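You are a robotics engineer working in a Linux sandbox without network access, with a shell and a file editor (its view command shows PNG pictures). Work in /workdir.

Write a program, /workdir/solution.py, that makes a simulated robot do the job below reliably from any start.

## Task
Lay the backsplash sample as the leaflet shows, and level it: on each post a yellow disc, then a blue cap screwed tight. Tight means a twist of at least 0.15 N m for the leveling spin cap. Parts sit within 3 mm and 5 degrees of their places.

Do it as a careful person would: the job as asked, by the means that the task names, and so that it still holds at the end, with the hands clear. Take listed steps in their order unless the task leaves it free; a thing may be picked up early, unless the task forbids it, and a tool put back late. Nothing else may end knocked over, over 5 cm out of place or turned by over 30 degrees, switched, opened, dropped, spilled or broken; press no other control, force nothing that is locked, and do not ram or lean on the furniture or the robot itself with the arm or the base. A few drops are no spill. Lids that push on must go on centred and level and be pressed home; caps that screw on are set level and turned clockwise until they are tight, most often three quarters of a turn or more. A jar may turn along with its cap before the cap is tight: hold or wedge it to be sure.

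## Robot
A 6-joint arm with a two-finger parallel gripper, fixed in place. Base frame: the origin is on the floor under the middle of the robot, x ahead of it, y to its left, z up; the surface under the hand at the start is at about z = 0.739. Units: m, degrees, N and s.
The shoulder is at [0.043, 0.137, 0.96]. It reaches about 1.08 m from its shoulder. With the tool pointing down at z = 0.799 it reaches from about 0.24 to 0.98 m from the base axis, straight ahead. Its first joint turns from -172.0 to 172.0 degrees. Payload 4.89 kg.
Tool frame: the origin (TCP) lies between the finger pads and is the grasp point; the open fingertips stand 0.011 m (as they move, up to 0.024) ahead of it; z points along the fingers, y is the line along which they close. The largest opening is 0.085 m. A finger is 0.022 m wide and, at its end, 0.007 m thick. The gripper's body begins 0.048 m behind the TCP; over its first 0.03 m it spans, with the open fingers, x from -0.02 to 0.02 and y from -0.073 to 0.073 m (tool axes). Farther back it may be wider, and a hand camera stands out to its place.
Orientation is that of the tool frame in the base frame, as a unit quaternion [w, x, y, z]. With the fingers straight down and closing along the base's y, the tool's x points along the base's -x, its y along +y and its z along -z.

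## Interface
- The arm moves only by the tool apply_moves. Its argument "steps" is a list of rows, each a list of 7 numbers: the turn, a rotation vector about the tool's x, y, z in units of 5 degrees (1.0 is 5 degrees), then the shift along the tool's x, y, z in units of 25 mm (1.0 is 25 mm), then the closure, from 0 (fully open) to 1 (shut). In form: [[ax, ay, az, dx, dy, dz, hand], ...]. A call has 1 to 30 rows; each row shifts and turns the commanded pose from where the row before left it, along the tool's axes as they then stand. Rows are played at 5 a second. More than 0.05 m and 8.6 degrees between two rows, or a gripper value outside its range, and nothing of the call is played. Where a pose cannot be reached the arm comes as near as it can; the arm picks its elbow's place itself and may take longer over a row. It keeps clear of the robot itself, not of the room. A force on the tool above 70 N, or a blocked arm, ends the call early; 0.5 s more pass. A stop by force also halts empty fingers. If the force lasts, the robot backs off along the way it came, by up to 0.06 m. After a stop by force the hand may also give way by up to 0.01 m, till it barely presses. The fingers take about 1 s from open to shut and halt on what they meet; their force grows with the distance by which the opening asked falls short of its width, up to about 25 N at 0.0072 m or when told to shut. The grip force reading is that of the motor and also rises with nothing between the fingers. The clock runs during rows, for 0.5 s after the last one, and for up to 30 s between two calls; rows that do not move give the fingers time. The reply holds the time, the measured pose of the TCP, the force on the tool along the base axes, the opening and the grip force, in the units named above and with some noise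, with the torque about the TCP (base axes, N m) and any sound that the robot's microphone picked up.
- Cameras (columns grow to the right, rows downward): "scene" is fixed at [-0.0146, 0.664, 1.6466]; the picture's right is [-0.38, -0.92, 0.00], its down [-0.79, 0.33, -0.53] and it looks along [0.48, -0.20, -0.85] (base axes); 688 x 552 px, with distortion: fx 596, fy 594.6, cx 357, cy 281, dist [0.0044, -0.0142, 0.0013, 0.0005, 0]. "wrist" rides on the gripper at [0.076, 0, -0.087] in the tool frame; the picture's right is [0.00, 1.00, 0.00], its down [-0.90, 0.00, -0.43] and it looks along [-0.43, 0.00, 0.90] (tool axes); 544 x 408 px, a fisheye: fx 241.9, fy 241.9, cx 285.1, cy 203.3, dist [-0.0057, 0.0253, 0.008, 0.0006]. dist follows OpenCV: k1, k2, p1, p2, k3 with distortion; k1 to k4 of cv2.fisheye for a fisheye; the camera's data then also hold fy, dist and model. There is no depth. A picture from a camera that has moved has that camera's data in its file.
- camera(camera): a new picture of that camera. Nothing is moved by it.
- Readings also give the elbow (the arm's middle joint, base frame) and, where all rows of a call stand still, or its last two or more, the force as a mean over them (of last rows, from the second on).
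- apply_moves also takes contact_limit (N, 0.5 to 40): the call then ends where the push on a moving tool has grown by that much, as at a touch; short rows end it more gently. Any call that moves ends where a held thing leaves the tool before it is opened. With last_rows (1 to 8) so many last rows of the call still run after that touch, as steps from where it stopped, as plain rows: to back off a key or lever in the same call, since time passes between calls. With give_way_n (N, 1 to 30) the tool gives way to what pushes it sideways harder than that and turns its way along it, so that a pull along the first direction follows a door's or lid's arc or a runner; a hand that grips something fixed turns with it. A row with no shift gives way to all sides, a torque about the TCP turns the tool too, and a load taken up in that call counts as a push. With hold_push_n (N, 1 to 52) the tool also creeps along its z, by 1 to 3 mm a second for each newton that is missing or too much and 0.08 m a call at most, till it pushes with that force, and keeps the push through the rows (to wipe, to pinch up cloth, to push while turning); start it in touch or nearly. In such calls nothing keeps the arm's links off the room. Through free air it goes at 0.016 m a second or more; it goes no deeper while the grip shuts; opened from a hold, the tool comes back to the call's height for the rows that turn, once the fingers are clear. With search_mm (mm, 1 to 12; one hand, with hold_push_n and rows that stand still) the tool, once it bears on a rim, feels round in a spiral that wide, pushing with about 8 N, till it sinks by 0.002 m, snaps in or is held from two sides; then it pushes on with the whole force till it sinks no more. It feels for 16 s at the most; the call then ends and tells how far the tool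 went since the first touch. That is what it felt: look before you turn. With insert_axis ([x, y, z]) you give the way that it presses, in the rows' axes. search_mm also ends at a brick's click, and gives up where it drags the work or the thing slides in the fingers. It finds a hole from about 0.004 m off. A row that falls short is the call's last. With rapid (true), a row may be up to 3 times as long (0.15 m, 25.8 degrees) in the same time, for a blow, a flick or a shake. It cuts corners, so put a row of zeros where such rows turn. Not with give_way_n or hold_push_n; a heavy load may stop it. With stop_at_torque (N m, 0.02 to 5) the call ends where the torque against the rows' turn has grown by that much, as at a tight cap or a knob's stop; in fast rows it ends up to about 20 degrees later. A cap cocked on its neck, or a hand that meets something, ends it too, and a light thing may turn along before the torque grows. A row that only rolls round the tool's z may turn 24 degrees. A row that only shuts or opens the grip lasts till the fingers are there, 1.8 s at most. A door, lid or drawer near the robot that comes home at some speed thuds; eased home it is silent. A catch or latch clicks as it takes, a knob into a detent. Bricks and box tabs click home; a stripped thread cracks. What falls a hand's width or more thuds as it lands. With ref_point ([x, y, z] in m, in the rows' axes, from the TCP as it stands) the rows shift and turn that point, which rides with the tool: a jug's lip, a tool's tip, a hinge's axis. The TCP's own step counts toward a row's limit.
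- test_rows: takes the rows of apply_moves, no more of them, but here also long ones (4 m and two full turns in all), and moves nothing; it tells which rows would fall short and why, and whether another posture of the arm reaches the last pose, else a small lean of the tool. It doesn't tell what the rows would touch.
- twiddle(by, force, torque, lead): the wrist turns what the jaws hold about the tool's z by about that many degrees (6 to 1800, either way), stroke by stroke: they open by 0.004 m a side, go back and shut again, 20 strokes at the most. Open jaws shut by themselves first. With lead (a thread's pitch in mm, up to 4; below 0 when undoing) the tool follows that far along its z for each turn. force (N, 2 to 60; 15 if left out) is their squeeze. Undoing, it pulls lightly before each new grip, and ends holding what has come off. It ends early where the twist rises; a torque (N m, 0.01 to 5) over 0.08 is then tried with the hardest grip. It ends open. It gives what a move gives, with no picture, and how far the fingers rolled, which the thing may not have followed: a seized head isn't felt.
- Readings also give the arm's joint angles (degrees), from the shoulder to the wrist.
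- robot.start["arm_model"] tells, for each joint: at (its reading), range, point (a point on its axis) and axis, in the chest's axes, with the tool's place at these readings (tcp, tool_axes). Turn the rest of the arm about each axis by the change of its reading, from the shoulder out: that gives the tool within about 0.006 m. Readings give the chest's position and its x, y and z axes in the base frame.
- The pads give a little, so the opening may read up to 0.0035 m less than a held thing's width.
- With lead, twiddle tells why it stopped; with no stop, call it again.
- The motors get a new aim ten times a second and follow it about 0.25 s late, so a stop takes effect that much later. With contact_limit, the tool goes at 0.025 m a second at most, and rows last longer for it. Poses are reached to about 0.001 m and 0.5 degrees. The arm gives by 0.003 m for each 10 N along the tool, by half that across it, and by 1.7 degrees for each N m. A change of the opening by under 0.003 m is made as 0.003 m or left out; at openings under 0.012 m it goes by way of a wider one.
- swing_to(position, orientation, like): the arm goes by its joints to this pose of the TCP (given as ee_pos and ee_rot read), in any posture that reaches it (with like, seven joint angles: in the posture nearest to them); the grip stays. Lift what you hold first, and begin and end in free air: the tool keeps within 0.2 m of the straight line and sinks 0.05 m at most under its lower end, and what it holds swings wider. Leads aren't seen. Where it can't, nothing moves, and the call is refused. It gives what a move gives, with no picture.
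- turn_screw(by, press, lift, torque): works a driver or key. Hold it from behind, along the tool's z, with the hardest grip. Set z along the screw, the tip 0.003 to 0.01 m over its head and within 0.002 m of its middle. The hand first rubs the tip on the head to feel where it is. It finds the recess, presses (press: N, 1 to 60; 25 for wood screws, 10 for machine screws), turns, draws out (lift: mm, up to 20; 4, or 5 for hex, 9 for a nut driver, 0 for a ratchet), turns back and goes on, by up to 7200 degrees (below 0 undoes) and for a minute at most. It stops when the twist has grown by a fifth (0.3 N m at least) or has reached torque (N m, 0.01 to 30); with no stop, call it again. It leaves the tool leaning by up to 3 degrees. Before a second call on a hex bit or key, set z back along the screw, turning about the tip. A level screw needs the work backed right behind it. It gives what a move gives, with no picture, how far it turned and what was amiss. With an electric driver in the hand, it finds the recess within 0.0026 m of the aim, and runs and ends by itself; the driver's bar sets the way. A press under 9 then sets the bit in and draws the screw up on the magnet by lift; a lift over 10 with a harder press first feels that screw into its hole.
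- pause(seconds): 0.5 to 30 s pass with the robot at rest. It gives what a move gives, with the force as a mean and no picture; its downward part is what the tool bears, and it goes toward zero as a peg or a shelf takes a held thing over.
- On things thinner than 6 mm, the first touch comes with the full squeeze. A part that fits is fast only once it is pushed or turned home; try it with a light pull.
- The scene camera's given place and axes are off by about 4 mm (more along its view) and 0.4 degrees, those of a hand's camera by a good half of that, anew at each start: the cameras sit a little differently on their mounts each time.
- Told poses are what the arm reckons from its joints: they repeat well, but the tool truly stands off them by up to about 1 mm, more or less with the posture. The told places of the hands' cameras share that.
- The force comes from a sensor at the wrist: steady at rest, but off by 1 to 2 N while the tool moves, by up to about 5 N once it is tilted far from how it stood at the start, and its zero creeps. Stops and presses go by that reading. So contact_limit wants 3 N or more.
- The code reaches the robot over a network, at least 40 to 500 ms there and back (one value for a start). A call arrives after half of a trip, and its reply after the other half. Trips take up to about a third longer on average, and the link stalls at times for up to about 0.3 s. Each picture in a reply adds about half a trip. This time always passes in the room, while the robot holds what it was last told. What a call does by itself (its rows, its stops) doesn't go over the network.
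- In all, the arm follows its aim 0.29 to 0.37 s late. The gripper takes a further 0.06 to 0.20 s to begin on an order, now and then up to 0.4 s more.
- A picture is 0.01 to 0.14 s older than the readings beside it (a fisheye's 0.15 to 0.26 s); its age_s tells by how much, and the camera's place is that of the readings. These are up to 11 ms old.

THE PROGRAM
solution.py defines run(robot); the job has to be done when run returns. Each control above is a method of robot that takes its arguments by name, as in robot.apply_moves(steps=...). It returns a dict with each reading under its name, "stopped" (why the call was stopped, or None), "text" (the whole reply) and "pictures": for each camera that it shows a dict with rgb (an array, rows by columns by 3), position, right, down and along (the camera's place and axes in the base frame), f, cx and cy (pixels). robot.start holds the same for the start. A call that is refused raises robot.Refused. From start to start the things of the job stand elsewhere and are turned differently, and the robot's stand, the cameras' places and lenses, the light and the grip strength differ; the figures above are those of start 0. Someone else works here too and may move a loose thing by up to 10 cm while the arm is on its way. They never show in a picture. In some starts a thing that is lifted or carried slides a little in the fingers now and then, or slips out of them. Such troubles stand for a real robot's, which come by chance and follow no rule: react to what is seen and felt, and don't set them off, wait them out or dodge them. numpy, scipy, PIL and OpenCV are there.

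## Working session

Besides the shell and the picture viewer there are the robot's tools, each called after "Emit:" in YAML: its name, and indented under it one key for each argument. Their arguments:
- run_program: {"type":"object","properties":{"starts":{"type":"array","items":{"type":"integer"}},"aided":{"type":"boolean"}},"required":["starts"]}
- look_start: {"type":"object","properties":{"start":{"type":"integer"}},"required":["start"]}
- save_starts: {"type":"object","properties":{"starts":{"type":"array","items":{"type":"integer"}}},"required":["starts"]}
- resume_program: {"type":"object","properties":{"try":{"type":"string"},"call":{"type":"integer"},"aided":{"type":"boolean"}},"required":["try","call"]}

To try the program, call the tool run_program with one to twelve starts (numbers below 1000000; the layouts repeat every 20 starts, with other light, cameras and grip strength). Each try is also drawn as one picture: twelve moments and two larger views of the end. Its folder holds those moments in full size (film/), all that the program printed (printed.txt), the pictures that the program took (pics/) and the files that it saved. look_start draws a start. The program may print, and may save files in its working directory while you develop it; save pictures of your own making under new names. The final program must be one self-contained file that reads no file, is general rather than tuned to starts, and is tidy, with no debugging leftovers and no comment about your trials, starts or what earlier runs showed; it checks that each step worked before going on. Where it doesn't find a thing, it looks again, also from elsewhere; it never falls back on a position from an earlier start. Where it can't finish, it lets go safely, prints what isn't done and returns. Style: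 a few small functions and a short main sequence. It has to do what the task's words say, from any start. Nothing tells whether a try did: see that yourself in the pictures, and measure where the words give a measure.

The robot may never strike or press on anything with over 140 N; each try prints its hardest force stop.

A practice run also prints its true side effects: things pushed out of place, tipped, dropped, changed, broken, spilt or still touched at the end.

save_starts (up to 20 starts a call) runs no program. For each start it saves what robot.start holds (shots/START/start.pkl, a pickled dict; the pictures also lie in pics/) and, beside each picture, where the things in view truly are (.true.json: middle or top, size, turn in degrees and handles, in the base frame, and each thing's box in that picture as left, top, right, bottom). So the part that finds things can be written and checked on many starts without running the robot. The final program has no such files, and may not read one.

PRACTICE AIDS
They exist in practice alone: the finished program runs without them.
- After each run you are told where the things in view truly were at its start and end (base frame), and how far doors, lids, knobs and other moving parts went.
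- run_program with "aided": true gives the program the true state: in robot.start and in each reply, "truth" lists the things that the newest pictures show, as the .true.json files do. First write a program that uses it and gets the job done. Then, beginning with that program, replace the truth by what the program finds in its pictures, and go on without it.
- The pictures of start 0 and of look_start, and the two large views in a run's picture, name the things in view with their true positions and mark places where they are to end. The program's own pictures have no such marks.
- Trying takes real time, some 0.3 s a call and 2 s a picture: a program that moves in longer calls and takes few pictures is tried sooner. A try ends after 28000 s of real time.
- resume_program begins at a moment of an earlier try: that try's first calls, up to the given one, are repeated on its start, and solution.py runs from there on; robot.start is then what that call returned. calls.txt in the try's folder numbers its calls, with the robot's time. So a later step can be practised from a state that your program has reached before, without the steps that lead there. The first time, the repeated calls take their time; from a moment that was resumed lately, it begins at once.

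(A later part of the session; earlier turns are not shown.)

```bash
cd /workdir && cat build.sh && cat dev/s1_kit.py && cat dev/s2_vision.py
```

```text
cd /workdir; cat dev/s1_kit.py dev/s2_vision.py dev/s3_arm.py dev/s4_job.py > dev/sol.py
if [ "$1" = clean ]; then cp dev/sol.py solution.py; else cat dev/sol.py dev/debug.py $1 > solution.py; fi
python3 -m py_compile solution.py
"""Lay the backsplash sample: nine tiles, then a disc and a tight cap on each post.

Poses are 4 x 4 matrices in metres. The board's frame lies in the middle of its ribs, on
the floor of the pockets, with x along the rows and y toward the liners. A part's frame
lies in the middle of its top, and the fingers close along its y.
"""
from collections import namedtuple
from contextlib import suppress
from itertools import product

import cv2
import numpy as np
from numpy.linalg import inv, norm
from scipy.ndimage import gaussian_filter, gaussian_filter1d, map_coordinates, maximum_filter
from scipy.optimize import least_squares
from scipy.spatial.transform import Rotation


# ---------------------------------------------------------------- poses

def shift(x=0.0, y=0.0, z=0.0):
    pose = np.eye(4)
    pose[:3, 3] = x, y, z
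    return pose


def turn(x=0.0, y=0.0, z=0.0):
    """A turn by a rotation vector in degrees."""
    pose = np.eye(4)
    pose[:3, :3] = cv2.Rodrigues(np.radians([x, y, z]))[0]
    return pose


def nudge(values):
    """A shift and a turn from six numbers."""
    return shift(*values[:3]) @ turn(*values[3:6])


def apply(pose, points):
    return points @ pose[:3, :3].T + pose[:3, 3]


def rotvec(pose):
    return Rotation.from_matrix(pose[:3, :3]).as_rotvec(degrees=True)


def tilt(pose):
    """Degrees between a pose's z and its parent's."""
    return np.degrees(np.arccos(np.clip(pose[2, 2], -1, 1)))


def heading(pose):
    return np.degrees(np.arctan2(pose[1, 0], pose[0, 0]))


def skew(a, b):
    """Degrees by which one tile is turned against another; its two ends are alike."""
    return (heading(a) - heading(b) + 90) % 180 - 90


def apart(a, b):
    """Level distance between two poses."""
    return norm((a - b)[:2, 3])


def unit(vectors):
    return vectors / (norm(vectors, axis=-1, keepdims=True) + 1e-12)


DOWN = turn(y=180)


# ---------------------------------------------------------------- the kit

def slab(length, width, depth, radius=0.0015):
    """Corner points of a tile's glaze, which is rounded at its edges."""
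    points = []
    for sx, sy, around, up in product((-1, 1), (-1, 1), *[np.radians([0, 30, 60, 90])] * 2):
        x = sx * (length / 2 - radius + radius * np.cos(up) * np.cos(around))
        y = sy * (width / 2 - radius + radius * np.cos(up) * np.sin(around))
        points += [[x, y, radius * (np.sin(up) - 1)], [x, y, -depth]]
    return np.array(points)


def rings(diameter, *heights):
    angles = np.radians(np.arange(0, 360, 10))
    return np.array([[diameter / 2 * np.cos(a), diameter / 2 * np.sin(a), z]
                     for z in heights for a in angles])


# size: along x, along y, high; bite: how far below its top the fingertips take it;
# tints: mixes of red, green and blue in all of which it is high; solids: its convex pieces.
Kind = namedtuple("Kind", "name colour size bite tints solids hole")
WHITE = Kind("white tile", "white", (0.15, 0.05, 0.01), 0.0055, [(-0.3, 0, 0.8)],
             [slab(0.15, 0.05, 0.007)], 0)
GREEN = Kind("green tile", "green", (0.15, 0.05, 0.01), 0.0055, [(-1, 1.5, -0.5)],
             [slab(0.15, 0.05, 0.007)], 0)
HALF = Kind("half tile", "green", (0.05, 0.0735, 0.01), 0.0055, [(-1, 1.5, -0.5)],
            [slab(0.0497, 0.0732, 0.007)], 0)
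LINER = Kind("liner", "brown", (0.15, 0.02, 0.015), 0.009, [(1.3, -1.8, 0.7)],
             [slab(0.15, 0.02, 0.011, 0.0045)], 0)
DISC = Kind("disc", "yellow", (0.04, 0.04, 0.004), 0.008, [(-0.5, 1.5, -0.8), (1, 0, -0.8)],
            [rings(0.04, -0.0005, -0.0035)], 0.0098)
CAP = Kind("cap", "blue", (0.027, 0.027, 0.022), 0.013, [(-0.8, -0.2, 1)],
           [rings(0.0268, -0.0003, -0.018), rings(0.0357, -0.0183, -0.0217)], 0.0098)
KINDS = WHITE, GREEN, HALF, LINER, DISC, CAP

RIB_TOP, TILE_TOP, DISC_TOP, LINER_TOP, CAP_TOP, POST_TOP = 0.0036, 0.01, 0.014, 0.015, 0.036, 0.038
RIBS = ([((-0.153, y), (0.153, y)) for y in (-0.091, -0.038, 0.015, 0.068, 0.091)]
        + [((x, -0.091), (x, 0.091)) for x in (-0.153, 0.153)]
        + [((x, -0.038), (x, 0.015)) for x in (-0.0765, 0.0765)]
        + [((0, -0.091), (0, -0.038)), ((0, 0.015), (0, 0.091))])
POSTS = [(-0.11475, -0.038), (-0.03825, 0.015), (0.03825, -0.038), (0.11475, 0.015)]
THREAD_PITCH = 0.003
TIGHT = 0.23  # N m: the twist asked for, with a margin

# The leaflet's order: kind, place on the board, and the sidestep that takes a tile past the posts.
NEARER, FARTHER, ASKEW = shift(y=-0.004), shift(y=0.004), turn(z=5)
LEAFLET = [(WHITE, shift(-0.0765, -0.0645, TILE_TOP), NEARER),
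           (WHITE, shift(0.0765, -0.0645, TILE_TOP), NEARER),
           (HALF, shift(-0.11475, -0.0115, TILE_TOP) @ turn(z=90), FARTHER),
           (GREEN, shift(0, -0.0115, TILE_TOP), ASKEW),
           (HALF, shift(0.11475, -0.0115, TILE_TOP) @ turn(z=90), NEARER),
           (WHITE, shift(-0.0765, 0.0415, TILE_TOP), FARTHER),
           (WHITE, shift(0.0765, 0.0415, TILE_TOP), FARTHER),
           (LINER, shift(-0.0765, 0.0795, LINER_TOP), shift()),
           (LINER, shift(0.0765, 0.0795, LINER_TOP), shift()),
           *[(DISC, shift(*post, DISC_TOP) @ turn(z=90), None) for post in POSTS],
           *[(CAP, shift(*post, CAP_TOP) @ turn(z=90), None) for post in POSTS]]


class Trouble(Exception):
    """A step did not work as planned."""


def fingertips(opening):
    """How far ahead of the TCP the fingertips stand; they swing on an arc."""
    return np.sqrt(0.0572 ** 2 - (opening / 2 - 0.006) ** 2) - 0.033


# ---------------------------------------------------------------- pictures

Sighting = namedtuple("Sighting", "quality pose")


class View:
    """One picture, with the means to look up points of the room in it."""

    def __init__(self, picture, tool=None, opening=0.0, errors=np.zeros(8), balance=1.0):
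        self.picture, self.tool, self.opening, self.errors = picture, tool, opening, errors
        self.rgb = (picture["rgb"] * balance).astype(np.float32)
        self.smooth = cv2.blur(self.rgb, (3, 3))
        self.told = shift(*picture["position"])
        axes = np.transpose([picture["right"], picture["down"], picture["along"]])
        self.told[:3, :3] = Rotation.from_matrix(axes).as_matrix()
        self.clear = self.unhidden()

    @property
    def pose(self):
        """The errors are six of the camera's mount and two of its picture's middle."""
        return self.told @ nudge(self.errors)

    def pixels(self, points):
        local, lens, k = apply(inv(self.pose), points), self.picture, self.picture["dist"]
        off_axis = norm(local[..., :2], axis=-1) + 1e-12
        if lens["model"] == "fisheye":
            r = np.arctan2(off_axis, local[..., 2])
            r = r * np.polyval([*k[::-1], 1], r * r)
        else:
            r = np.minimum(off_axis / np.maximum(local[..., 2], 1e-3), 1.2)
            r = r * np.polyval([k[1], k[0], 1], r * r)
        flat = local[..., :2] * (r / off_axis)[..., None]
        return flat * [lens["f"], lens["fy"]] + [lens["cx"], lens["cy"]] + self.errors[6:]

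    def unhidden(self):
        """1 where the picture shows the room, 0 on the gripper and outside the lens."""
        mask = np.zeros(self.rgb.shape[:2], np.float32)
        if self.tool is None:
            return mask + 1
        middle = round(self.picture["cx"]), round(self.picture["cy"])
        cv2.circle(mask, middle, round(1.14 * self.picture["f"]), 1, -1)
        tip, gap = fingertips(self.opening), self.opening / 2
        boxes = [((-0.038, 0.038), (-0.015, 0.015), (-0.08, -0.066))]
        for side in (-1, 1):
            boxes += [((-0.012, 0.012), (side * gap, side * (gap + 0.012)), (tip - 0.04, tip)),
                      ((-0.02, 0.02), (side * gap, side * 0.08), (-0.06, tip - 0.038))]
        for box in boxes:
            corners = self.pixels(apply(self.tool, np.array(list(product(*box)))))
            cv2.fillConvexPoly(mask, cv2.convexHull(corners.astype(np.int32)), 0)
        return cv2.erode(mask, np.ones((5, 5), np.uint8), borderValue=0)

    def shows(self, pixels):
        return sample(self.clear, pixels) > 0.99

    def from_above(self, image, frame, half, step):
        """An image laid flat on a frame's plane, where that is valid, and its coordinates."""
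        ticks = np.arange(-half, half, step)
        x, y = np.meshgrid(ticks, ticks)
        pixels = self.pixels(apply(frame, np.dstack([x, y, 0 * x])))
        return sample(image, pixels), self.shows(pixels), ticks


def sample(image, pixels):
    return map_coordinates(image, [pixels[..., 1], pixels[..., 0]], order=1)


def profiles_across(view, pixels, normals, reach):
    """Colours along short lines, at quarter pixels, and the offsets at which they lie."""
    offsets = np.arange(-reach - 3, reach + 3.1, 0.25)
    lines = pixels[:, None] + offsets[:, None] * normals[:, None]
    return np.dstack([sample(view.rgb[..., i], lines) for i in range(3)]), offsets


def peaks(profiles, offsets, order):
    """Offset and strength of each profile's best falling edge (order 1) or bright line (order 2)."""
    response = -gaussian_filter1d(profiles, 2 + 1.5 * order, axis=1, order=order) * 4 ** order
    best = (response * np.exp(-0.5 * (offsets / offsets[12]) ** 2))[:, 12:-12].argmax(1) + 12
    rows = np.arange(len(best))
    for _ in range(2):
        best += np.argmax([response[rows, best + i] for i in (-1, 0, 1)], axis=0) - 1
    before, peak, after = (response[rows, best + i] for i in (-1, 0, 1))
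    between = np.clip((after - before) / (4 * peak - 2 * before - 2 * after + 1e-9), -1, 1)
    return offsets[best] + 0.25 * between, np.where(peak >= np.maximum(before, after), peak, 0)


# ---------------------------------------------------------------- seeing the board

def match_board(view, around, half):
    """The likeliest rough pose of the board's ribs in a view, and its score up to 1."""
    step = 0.0025
    flat, valid, ticks = view.from_above(np.log(view.rgb.mean(2) + 20), around, half, step)
    lines = cv2.morphologyEx(flat, cv2.MORPH_TOPHAT, np.ones((5, 5), np.uint8))
    lines = gaussian_filter(np.minimum(lines, 0.2) * valid, 1.2)
    best = (-1, around)
    for angle in range(0, 360, 2):
        template = np.zeros((151, 151), np.float32)
        for rib in RIBS:
            ends = np.array(rib) @ turn(z=angle)[:2, :2].T / step + 75
            cv2.line(template, *np.round(ends * 16).astype(int), 1, shift=4)
        template = gaussian_filter(template, 1.2) - gaussian_filter(template, 4)
        _, score, _, (i, j) = cv2.minMaxLoc(cv2.filter2D(lines, -1, template))
        score /= 0.2 * np.maximum(template, 0).sum()
        if score > best[0]:
            best = score, around @ shift(ticks[i], ticks[j], -RIB_TOP) @ turn(z=angle)
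    return best


def rib_points():
    """Points along the ribs, the way each one runs, and the number of its rib."""
    rows = []
    for number, (a, b) in enumerate(np.array(RIBS)):
        for along in np.arange(0.008, norm(b - a) - 0.007, 0.004):
            rows.append([*(a + along * unit(b - a)), RIB_TOP, *unit(b - a), 0, number])
    rows = np.array(rows)
    return rows[:, :3], rows[:, 3:6], rows[:, 6]


def sight_ribs(view, board, reach):
    """The rib points that a view shows steeply: where they are seen, and how strongly."""
    points, ways, numbers = rib_points()
    pixels = view.pixels(apply(board, points))
    normals = unit(view.pixels(apply(board, points + 0.001 * ways)) - pixels) @ [[0, 1], [-1, 0]]
    rays = (inv(board) @ view.pose)[:3, 3] - points
    steep = np.abs(np.cross(rays, ways)[:, 2]) < 0.65 * rays[:, 2]
    colours, offsets = profiles_across(view, pixels, normals, reach)
    offset, strength = peaks(np.log(colours.mean(2) + 20), offsets, 2)
    use = steep & view.shows(pixels)
    seen = pixels + offset[:, None] * normals
    return points[use], seen[use], normals[use], strength[use] > 0.01, numbers[use]


def fit_board(views, board):
    """Refine the board's pose and the views' errors; the quality is that of the worst rib."""
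    spread = np.array([0.02, 0.02, 0.02, 3, 0.003, 0.003, 0.005, 0.4, 0.4, 0.4, 1.5, 1.5])

    def placed(x):
        for view in views:
            view.errors = x[4:]
        return board @ shift(*x[:3]) @ turn(z=x[3])

    def misses(x):
        pose = placed(x)
        return np.concatenate([
            np.where(found, np.sum((view.pixels(apply(pose, points)) - seen) * normals, 1), 9)
            for view, (points, seen, normals, found, _) in zip(views, sightings)])

    x = np.zeros(12)
    for reach in (12, 6, 3, 2):
        sightings = [sight_ribs(view, placed(x), reach) for view in views]
        x = least_squares(lambda x: np.r_[misses(x), 0.3 * x / spread], x,
                          x_scale=spread, loss="soft_l1", f_scale=0.3).x
    fits, numbers = np.abs(misses(x)) < 1, np.concatenate([s[4] for s in sightings])
    return Sighting(min(fits[numbers == n].mean() for n in set(numbers)), placed(x))


def white_balance(view, board):
    """Gains that make the board's floor a neutral grey."""
    floor = np.array(list(product(np.linspace(-0.14, 0.14, 29), np.linspace(-0.08, 0.08, 17), [0])))
    pixels = view.pixels(apply(board, floor))
    grey = np.array([sample(view.rgb[..., i], pixels).mean() for i in range(3)])
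    return grey.mean() / grey


# ---------------------------------------------------------------- seeing the parts

# How far a fit seeks edges (pixels) and may stray from its guess (mm and degrees, in the
# part's axes), and which of two opposite sides counts toward its quality.
Leeway = namedtuple("Leeway", "reach spread judge")
STILL = Leeway(3, (1.5, 0.5, 0.7, 0.3, 0.5, 0.5), max)
SLID = Leeway(8, (15, 0.5, 3, 0.3, 4, 0.5), max)
FLAT = Leeway(8, (30, 30, 15, 0.1, 0.1, 20), min)
FREE = Leeway(8, (30, 30, 15, 8, 8, 20), min)


def outline(view, kind, pose):
    """Points of a part's outline as a view sees it, and a point just beyond each."""
    eye = (inv(pose) @ view.pose)[:3, 3]
    ahead = unit(-eye)
    across = np.linalg.svd(ahead[None])[2][1:]

    def flatten(points):
        return np.float32((points - eye) @ across.T / ((points - eye) @ ahead)[:, None] * 1000)

    from_below = not kind.hole and eye[2] < -kind.size[2]  # then only the near side shows glaze
    solids = [solid[solid[:, 1] * eye[1] > 0] if from_below else solid for solid in kind.solids]
    hulls = [solid[cv2.convexHull(flatten(solid), returnPoints=False)[:, 0]] for solid in solids]
    points, outward = [], []
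    for hull in hulls:
        sides = np.roll(hull, -1, 0) - hull
        ends = np.r_[0, np.cumsum(norm(np.cross(sides, ahead), axis=1))]
        along = np.linspace(0, ends[-1], 60 if kind.hole else 140, endpoint=False)
        i = np.searchsorted(ends, along, side="right") - 1
        rim = hull[i] + sides[i] * ((along - ends[i]) / np.diff(ends)[i])[:, None]
        out = unit(np.cross(sides[i], rim - eye))
        out *= np.sign(np.sum(out * (rim - hull.mean(0)), 1))[:, None]
        others = [flatten(other) for other in hulls if other is not hull]
        free = [all(cv2.pointPolygonTest(o, p, False) < 0 for o in others) for p in flatten(rim)]
        points.append(rim[free])
        outward.append(out[free])
    if kind.hole and abs(ahead[2]) > 0.3:
        rim = rings(kind.hole, 0 if eye[2] > 0 else -kind.size[2])[::2]
        inward = -unit(rim * [1, 1, 0])
        sharp = (np.sum(inward * (rim - eye), 1) > 0) | (kind.size[2] > kind.hole)
        points.append(rim[sharp])
        outward.append(inward[sharp])
    return np.vstack(points), np.vstack(outward)


def tinted(colours, kind):
    """How much colours lean toward a kind's; dark brown shows in ratios rather than differences."""
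    levels = 100 * np.log(colours + 15) if kind.colour == "brown" else colours
    return np.min(levels @ np.float32(kind.tints).T, -1)


def edges_near(view, kind, pixels, normals, reach):
    """Edges are sought in the kind's tint; those of a plain part, once near, in the colours that meet there."""
    colours, offsets = profiles_across(view, pixels, normals, reach)
    if reach > 3 or not kind.hole:
        return peaks(tinted(colours, kind), offsets, 1)
    inside, outside = (colours[:, np.abs(offsets - at) <= 0.75].mean(1) for at in (-2.25, 2.25))
    return peaks(np.sum(colours * unit(inside - outside)[:, None], 2), offsets, 1)


def fit_part(view, kind, guess, leeway):
    """Pull a part's outline onto a view's edges; the quality is the share that fits.

    The unknowns are six of the pose and the pixels by which its colour bleeds outward.
    """
    pose, moved = guess, np.zeros(7)
    steps = np.array([0.001, 0.001, 0.001, 1, 1, 0 if kind.hole else 1])
    stiffness = np.diag(3 / np.square([*leeway.spread, 0.15 if kind.hole else 0.5]))
    for reach in np.minimum((8, 6, 4, 3, 2, 2), leeway.reach):
        points, outward = outline(view, kind, pose)
        pixels = view.pixels(apply(pose, points))
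        shown = view.shows(pixels)
        if shown.mean() < 0.3:
            return Sighting(0, guess)
        points, outward, pixels = points[shown], outward[shown], pixels[shown]
        normals = unit(view.pixels(apply(pose, points + 1e-4 * outward)) - pixels)
        offset, strength = edges_near(view, kind, pixels + moved[6] * normals, normals, reach)
        trust = np.clip(strength / np.clip(0.4 * np.percentile(strength, 80), 3, 8), 0, 1) ** 2
        slopes = np.transpose([
            np.sum((view.pixels(apply(pose @ nudge(0.1 * step), points)) - pixels) * normals, 1) * 10
            for step in np.diag(steps)] + [np.ones(len(points))])
        x, y, _ = (outward @ upper_face(kind, pose)[0][:3, :3]).T
        sides = np.round(np.arctan2(y, x) / (np.pi / 2)).astype(int) % 4
        sides[norm(points[:, :2], axis=1) < kind.hole] = 4
        weight, change = trust * len(sides) / (2 * np.bincount(sides)[sides] + len(sides) / 8), np.zeros(7)
        for slack in (reach, reach / 2, reach / 4, reach / 5):
            weighted = slopes.T * weight / (1 + ((offset - slopes @ change) / slack) ** 2)
            change = np.linalg.solve(weighted @ slopes + stiffness, weighted @ offset - stiffness @ moved)
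        pose, moved = pose @ nudge(change[:6] * steps), moved + change
    fits = trust * np.exp(-0.5 * (offset - slopes @ change) ** 2)
    score = {side: fits[sides == side].mean() for side in range(5) if np.sum(sides == side) > 2}
    ends, flanks = (leeway.judge(score.get(s, unseen) for s in (side, side + 2))
                    for side, unseen in ((0, 0), (1, leeway.judge(0, 1))))
    return Sighting(min(fits.mean(), 0.3 + min(ends, flanks, score.get(4, 1))), pose)


def upper_face(kind, part):
    """The frame of the face that a tile turns up, in its own frame, and its size seen that way."""
    roll = 0 if kind.hole else 90 * round(np.degrees(np.arctan2(-part[2, 1], part[2, 2])) / 90)
    length, width, height = kind.size
    size = (length, height, width) if roll % 180 else kind.size
    return shift(z=-height / 2) @ turn(x=roll) @ shift(z=size[2] / 2), size


def colour_at(view, kind, pose):
    """The name of the colour where a part seems to lie; glare may pale some of it."""
    face, size = upper_face(kind, pose)
    grid = np.array(list(product(*[np.linspace(-0.35, 0.35, 9)] * 2, [-0.3 if kind.hole else 0])))
    pixels = view.pixels(apply(pose @ face, grid * size))
    pixels = pixels[view.shows(pixels)]
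    if len(pixels) < 30:
        return None
    r, g, b = (np.log(sample(view.smooth[..., i], pixels) + 8) for i in range(3))
    tests = {"blue": (b - g > 0.12) & (b - r > 0.25),
             "green": (g - r > 0.04) & (2 * g - r - b > 0.08) & (g - b > 0.2 * (g - r)),
             "brown": r - g > 0.3,
             "yellow": (g - b > 0.12) & (g - b > 1.5 * (r - g)),
             "white": (np.abs(r - g) < 0.08) & (np.abs(b - g) < 0.1)}
    return next((name for name, passed in tests.items() if passed.mean() > 0.3), None)


def hollow(view, kind, pose):
    """Whether an outline is a bright frame round a dark middle, as an empty pocket is."""
    points, outward = outline(view, kind, pose)
    pixels = view.pixels(apply(pose, points - np.multiply.outer([0, 0.001, 0.002, 0.01], outward)))
    *rim, middle = sample(view.rgb[..., 1], pixels[:, view.shows(pixels).all(0)]) + 1
    return np.mean(middle < 0.85 * np.max(rim, 0)) > 0.5


def best_fit(view, kind, guesses, leeway, enough=0.85):
    """The best sighting from some guesses, tried in turn until one fits well."""
    best = Sighting(0, guesses[0])
    for guess in guesses:
        found = fit_part(view, kind, guess, leeway)
        stayed = norm((found.pose - guess)[:3, 3]) < 0.04
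        if (found.quality > best.quality + 0.02 and stayed and colour_at(view, kind, found.pose) == kind.colour
                and not (kind is WHITE and hollow(view, kind, found.pose))):
            best = found
        if best.quality > enough:
            break
    return best


def ways_to_lie(kind):
    """The turns by which a part may have tipped over."""
    if kind is CAP:
        tips = [*product((30,), range(0, 360, 90)), *product((104,), range(0, 360, 45)), (180, 0)]
        return [turn(z=way) @ turn(y=tip) for tip, way in tips]
    if kind is LINER:
        return [turn(x=90), turn(x=-90)]
    return [turn(x=20), turn(x=-20), turn(y=12), turn(y=-12)]


def foot_first(view, liner):
    """A liner on its side, mirrored if need be so that its pale foot lies where the view has it."""
    foot = np.array([[x, 0.01 * np.sign(liner[2, 1]), -0.013] for x in np.linspace(-0.06, 0.06, 25)])
    return max(liner, liner @ shift(z=-0.011) @ turn(y=180),
               key=lambda pose: sample(view.rgb[..., 1], view.pixels(apply(pose, foot))).mean())


def fit_loose(view, kind, guess):
    """The best sighting of a loose part near a guess: lying flat, unless tipped fits clearly better."""
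    top = shift(z=kind.size[2] / 2)
    middle = shift(*(guess @ inv(top))[:3, 3]) @ turn(z=heading(guess))
    flat = best_fit(view, kind, [shift(z=z) @ middle @ top for z in (0, -0.012, 0.012)], FLAT)
    tipped = [middle @ way @ top for way in ways_to_lie(kind)]
    glaze = kind._replace(tints=[(1.2, -1.5, 0.3)]) if kind is LINER else kind  # blind to the pale foot
    free = best_fit(view, glaze, [flat.pose, guess] + tipped, FREE)
    if free.quality < flat.quality + 0.08:
        return flat
    return free._replace(pose=foot_first(view, free.pose)) if kind is LINER and tilt(free.pose) > 60 else free


def likely_poses(view, kind, around):
    """Where something of a kind's shape and colour shows in a view, about a level frame."""
    step = 0.002
    flat, valid, ticks = view.from_above(tinted(view.rgb, kind), around, 0.3, step)
    flat = cv2.morphologyEx(flat, cv2.MORPH_CLOSE if kind.hole else cv2.MORPH_OPEN,
                            np.ones((7, 7) if kind.hole else (3, 3), np.uint8))
    rise = np.array(np.gradient(gaussian_filter(flat, 1.2)))
    rise *= cv2.erode(np.uint8(valid), np.ones((7, 7), np.uint8)) / (norm(rise, axis=0) + 2)
    inflow = np.float32(-np.gradient(rise[0], axis=0) - np.gradient(rise[1], axis=1))
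    x, y = np.meshgrid(*[np.arange(-41, 42) * step] * 2)
    length, width, _ = np.ptp(np.vstack(kind.solids), axis=0)
    angles, scores = [0] if kind.hole else range(0, 180, 3), []
    for angle in angles:
        u, v = np.abs(np.tensordot(turn(z=-angle)[:2, :2], [x, y], 1))
        inside = width / 2 - np.hypot(u, v) if kind.hole else np.minimum(length / 2 - u, width / 2 - v)
        girth = np.pi * width if kind.hole else 2 * (length + width)
        scores.append(cv2.filter2D(inflow, -1, np.clip(inside / step + 0.5, 0, 1)) * step / girth)
    score, which = np.max(scores, 0), np.argmax(scores, 0)
    tops = np.argwhere((score == maximum_filter(score, 9)) & (score > 0.22))
    poses = [around @ shift(ticks[i], ticks[j]) @ turn(z=angles[which[j, i]])
             for j, i in sorted(tops, key=lambda top: -score[tuple(top)])[:60]]
    return [pose for pose in poses if colour_at(view, kind, pose) == kind.colour]
```

```bash
cd /workdir && cat dev/s3_arm.py
```

```text
# ---------------------------------------------------------------- the arm

SHOULDER = np.array([0.06, 0.0, 0.96])
WIDEST = 0.085


def posture(tools):
    """First joint, last joint and stretch of the arm for tool poses."""
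    x, y, z, tcp = np.moveaxis(tools[..., :3, :], -1, 0)
    wrist = tcp - 0.242 * z - SHOULDER
    first = (np.arctan2(wrist[..., 1], wrist[..., 0])
             - np.arcsin(np.minimum(0.127 / norm(wrist[..., :2], axis=-1), 1)))
    aside = np.stack([-np.sin(first), np.cos(first), 0 * first], -1)
    outward = unit(np.cross(z, aside))
    last = np.arctan2(np.sum(outward * y, -1), -np.sum(outward * x, -1))
    return np.degrees(first), np.degrees(last), norm(wrist - 0.1 * outward - 0.127 * aside, axis=-1)


def reachable(tools, spare=0.0):
    _, last, stretch = posture(tools)
    return (np.abs(last) < 170 - 500 * spare) & (0.2 < stretch) & (stretch < 0.81 - spare)


def within_reach(tool):
    """A tool pose, drawn toward the robot as far as the arm's length demands."""
    while posture(tool)[2] > 0.812:
        tool = shift(*-0.002 * unit(tool[:2, 3] - SHOULDER[:2])) @ tool
    return tool


def path(start, end, step):
    """Poses along a straight move that turns the way the last joint allows."""
    def split(pose):
        x, y, z, w = Rotation.from_matrix((pose @ DOWN)[:3, :3]).as_quat()
        spin = np.degrees(2 * np.arctan2(z, w))
        first, last, _ = posture(pose)
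        spin += 360 * np.round((first - last - spin) / 360)
        return np.r_[pose[:3, 3], rotvec(pose @ DOWN @ turn(z=-spin)), spin]

    a, b = split(start), split(end)
    count = max(1, norm((b - a)[:3]) / step, (norm((b - a)[3:6]) + abs(b[6] - a[6])) / 8)
    return [nudge(v) @ turn(z=v[6]) @ DOWN for v in np.linspace(a, b, int(np.ceil(count)) + 1)[1:]]


class Arm:
    """Checked moves in the base frame, and pictures from the hand."""

    def __init__(self, robot):
        self.robot, self.reading = robot, robot.start
        self.aim, self.closure = self.pose, max(0.0, 1 - self.opening / WIDEST)
        self.errors, self.balance = np.zeros(8), 1.0
        self.held = None  # the pose of the part in the fingers, in the tool's frame

    @property
    def pose(self):
        pose = shift(*self.reading["ee_pos"])
        pose[:3, :3] = Rotation.from_quat(np.roll(self.reading["ee_rot"], -1)).as_matrix()
        return pose

    @property
    def opening(self):
        return self.reading["opening"]

    def call(self, rows, **options):
        """Play rows; returns why the robot stopped short, if it did."""
        self.reading = self.robot.apply_moves(steps=rows, **options)
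        self.aim, stopped = self.pose, self.reading["stopped"]
        if self.held is not None and (self.opening < 0.003 or "left the tool" in (stopped or "")):
            self.held = None
            self.grip(self.opening + 0.01)
            raise Trouble("a part slipped out of the fingers")
        return stopped

    def play(self, targets, step, **options):
        """Go through the targets; returns why the robot stopped short, if it did."""
        poses = [self.aim]
        for target in targets:
            if not reachable(target, -0.005):
                raise Trouble("a place is out of reach")
            poses += path(poses[-1], target, step) + [target]
        changes = [inv(a) @ b for a, b in zip(poses, poses[1:])]
        rows = [np.r_[rotvec(c) / 5, c[:3, 3] / 0.025, self.closure].tolist() for c in changes]
        for first in range(0, len(rows), 30):
            if stopped := self.call(rows[first:first + 30], **options):
                return stopped
        self.aim = targets[-1]
        return None

    def move(self, *targets, step=0.04):
        """Move through free air."""
        stopped = self.play(targets, step)
        miss = inv(self.aim) @ self.pose
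        if stopped or norm(miss[:3, 3]) > 0.006 or norm(rotvec(miss)) > 3:
            self.aim = self.pose
            raise Trouble(stopped or "the arm fell short of its aim")
        self.aim = self.aim @ nudge(0.6 * np.r_[miss[:3, 3], rotvec(miss)])

    def settle(self, target, step=0.01, within=0.0005):
        """Move, then take out what the joints' friction has left over."""
        for _ in range(4):
            self.move(target, step=step)
            if norm((self.pose - target)[:3, 3] * [1, 1, 0.3]) < within:
                break

    def feel(self, *targets, force=6, step=0.002):
        """Move gently; True if the hand touched something on the way."""
        stopped = self.play(targets, step, contact_limit=force)
        if stopped and "force" not in stopped:
            raise Trouble(stopped)
        return bool(stopped)

    def rise(self, height):
        """Go up to a height, and inward as far as the reach demands."""
        if height > self.aim[2, 3] + 0.002:
            self.move(within_reach(shift(z=height - self.aim[2, 3]) @ self.aim), step=0.02)

    def roll(self, angles, pitch=0.0, **options):
        """Roll clockwise row by row, following a thread down; True if it stopped short."""
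        rows, owed = [], 0.0
        for angle in angles:
            owed += pitch * angle / 360
            descent = owed if abs(angle) < 8 and owed > 0.0004 else 0.0  # longer rows may only roll
            rows.append([0, 0, angle / 5, 0, 0, descent / 0.025, self.closure])
            owed -= descent
        return bool(self.call(rows, **options))

    def spread(self, opening):
        """Have the fingers go to an opening during the next move."""
        self.closure = float(np.clip(1 - opening / WIDEST, 0, 1))

    def grip(self, opening, at=None):
        self.spread(opening)
        self.play([self.aim if at is None else at] * 2, 1)

    def release(self, by, at=None):
        self.held = None
        self.grip(self.opening + by, at)

    def look(self):
        picture = self.robot.camera(camera="wrist")["pictures"]["wrist"]
        return View(picture, self.pose, self.opening, self.errors, self.balance)


def bearing(pose):
    """Direction in degrees from the shoulder to a pose."""
    x, y, _ = pose[:3, 3] - SHOULDER
    return np.degrees(np.arctan2(y, x))


def viewpoint(spot, height):
    """A tool pose from which the hand camera looks down on a spot, or as near as it gets."""
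    tool = shift(*spot[:3, 3]) @ turn(z=bearing(spot)) @ shift(0.04, 0, height) @ DOWN
    while posture(tool)[2] > 0.8:
        tool = tool @ shift(x=0.005, z=-0.0005) @ turn(y=-1)
    return tool
```

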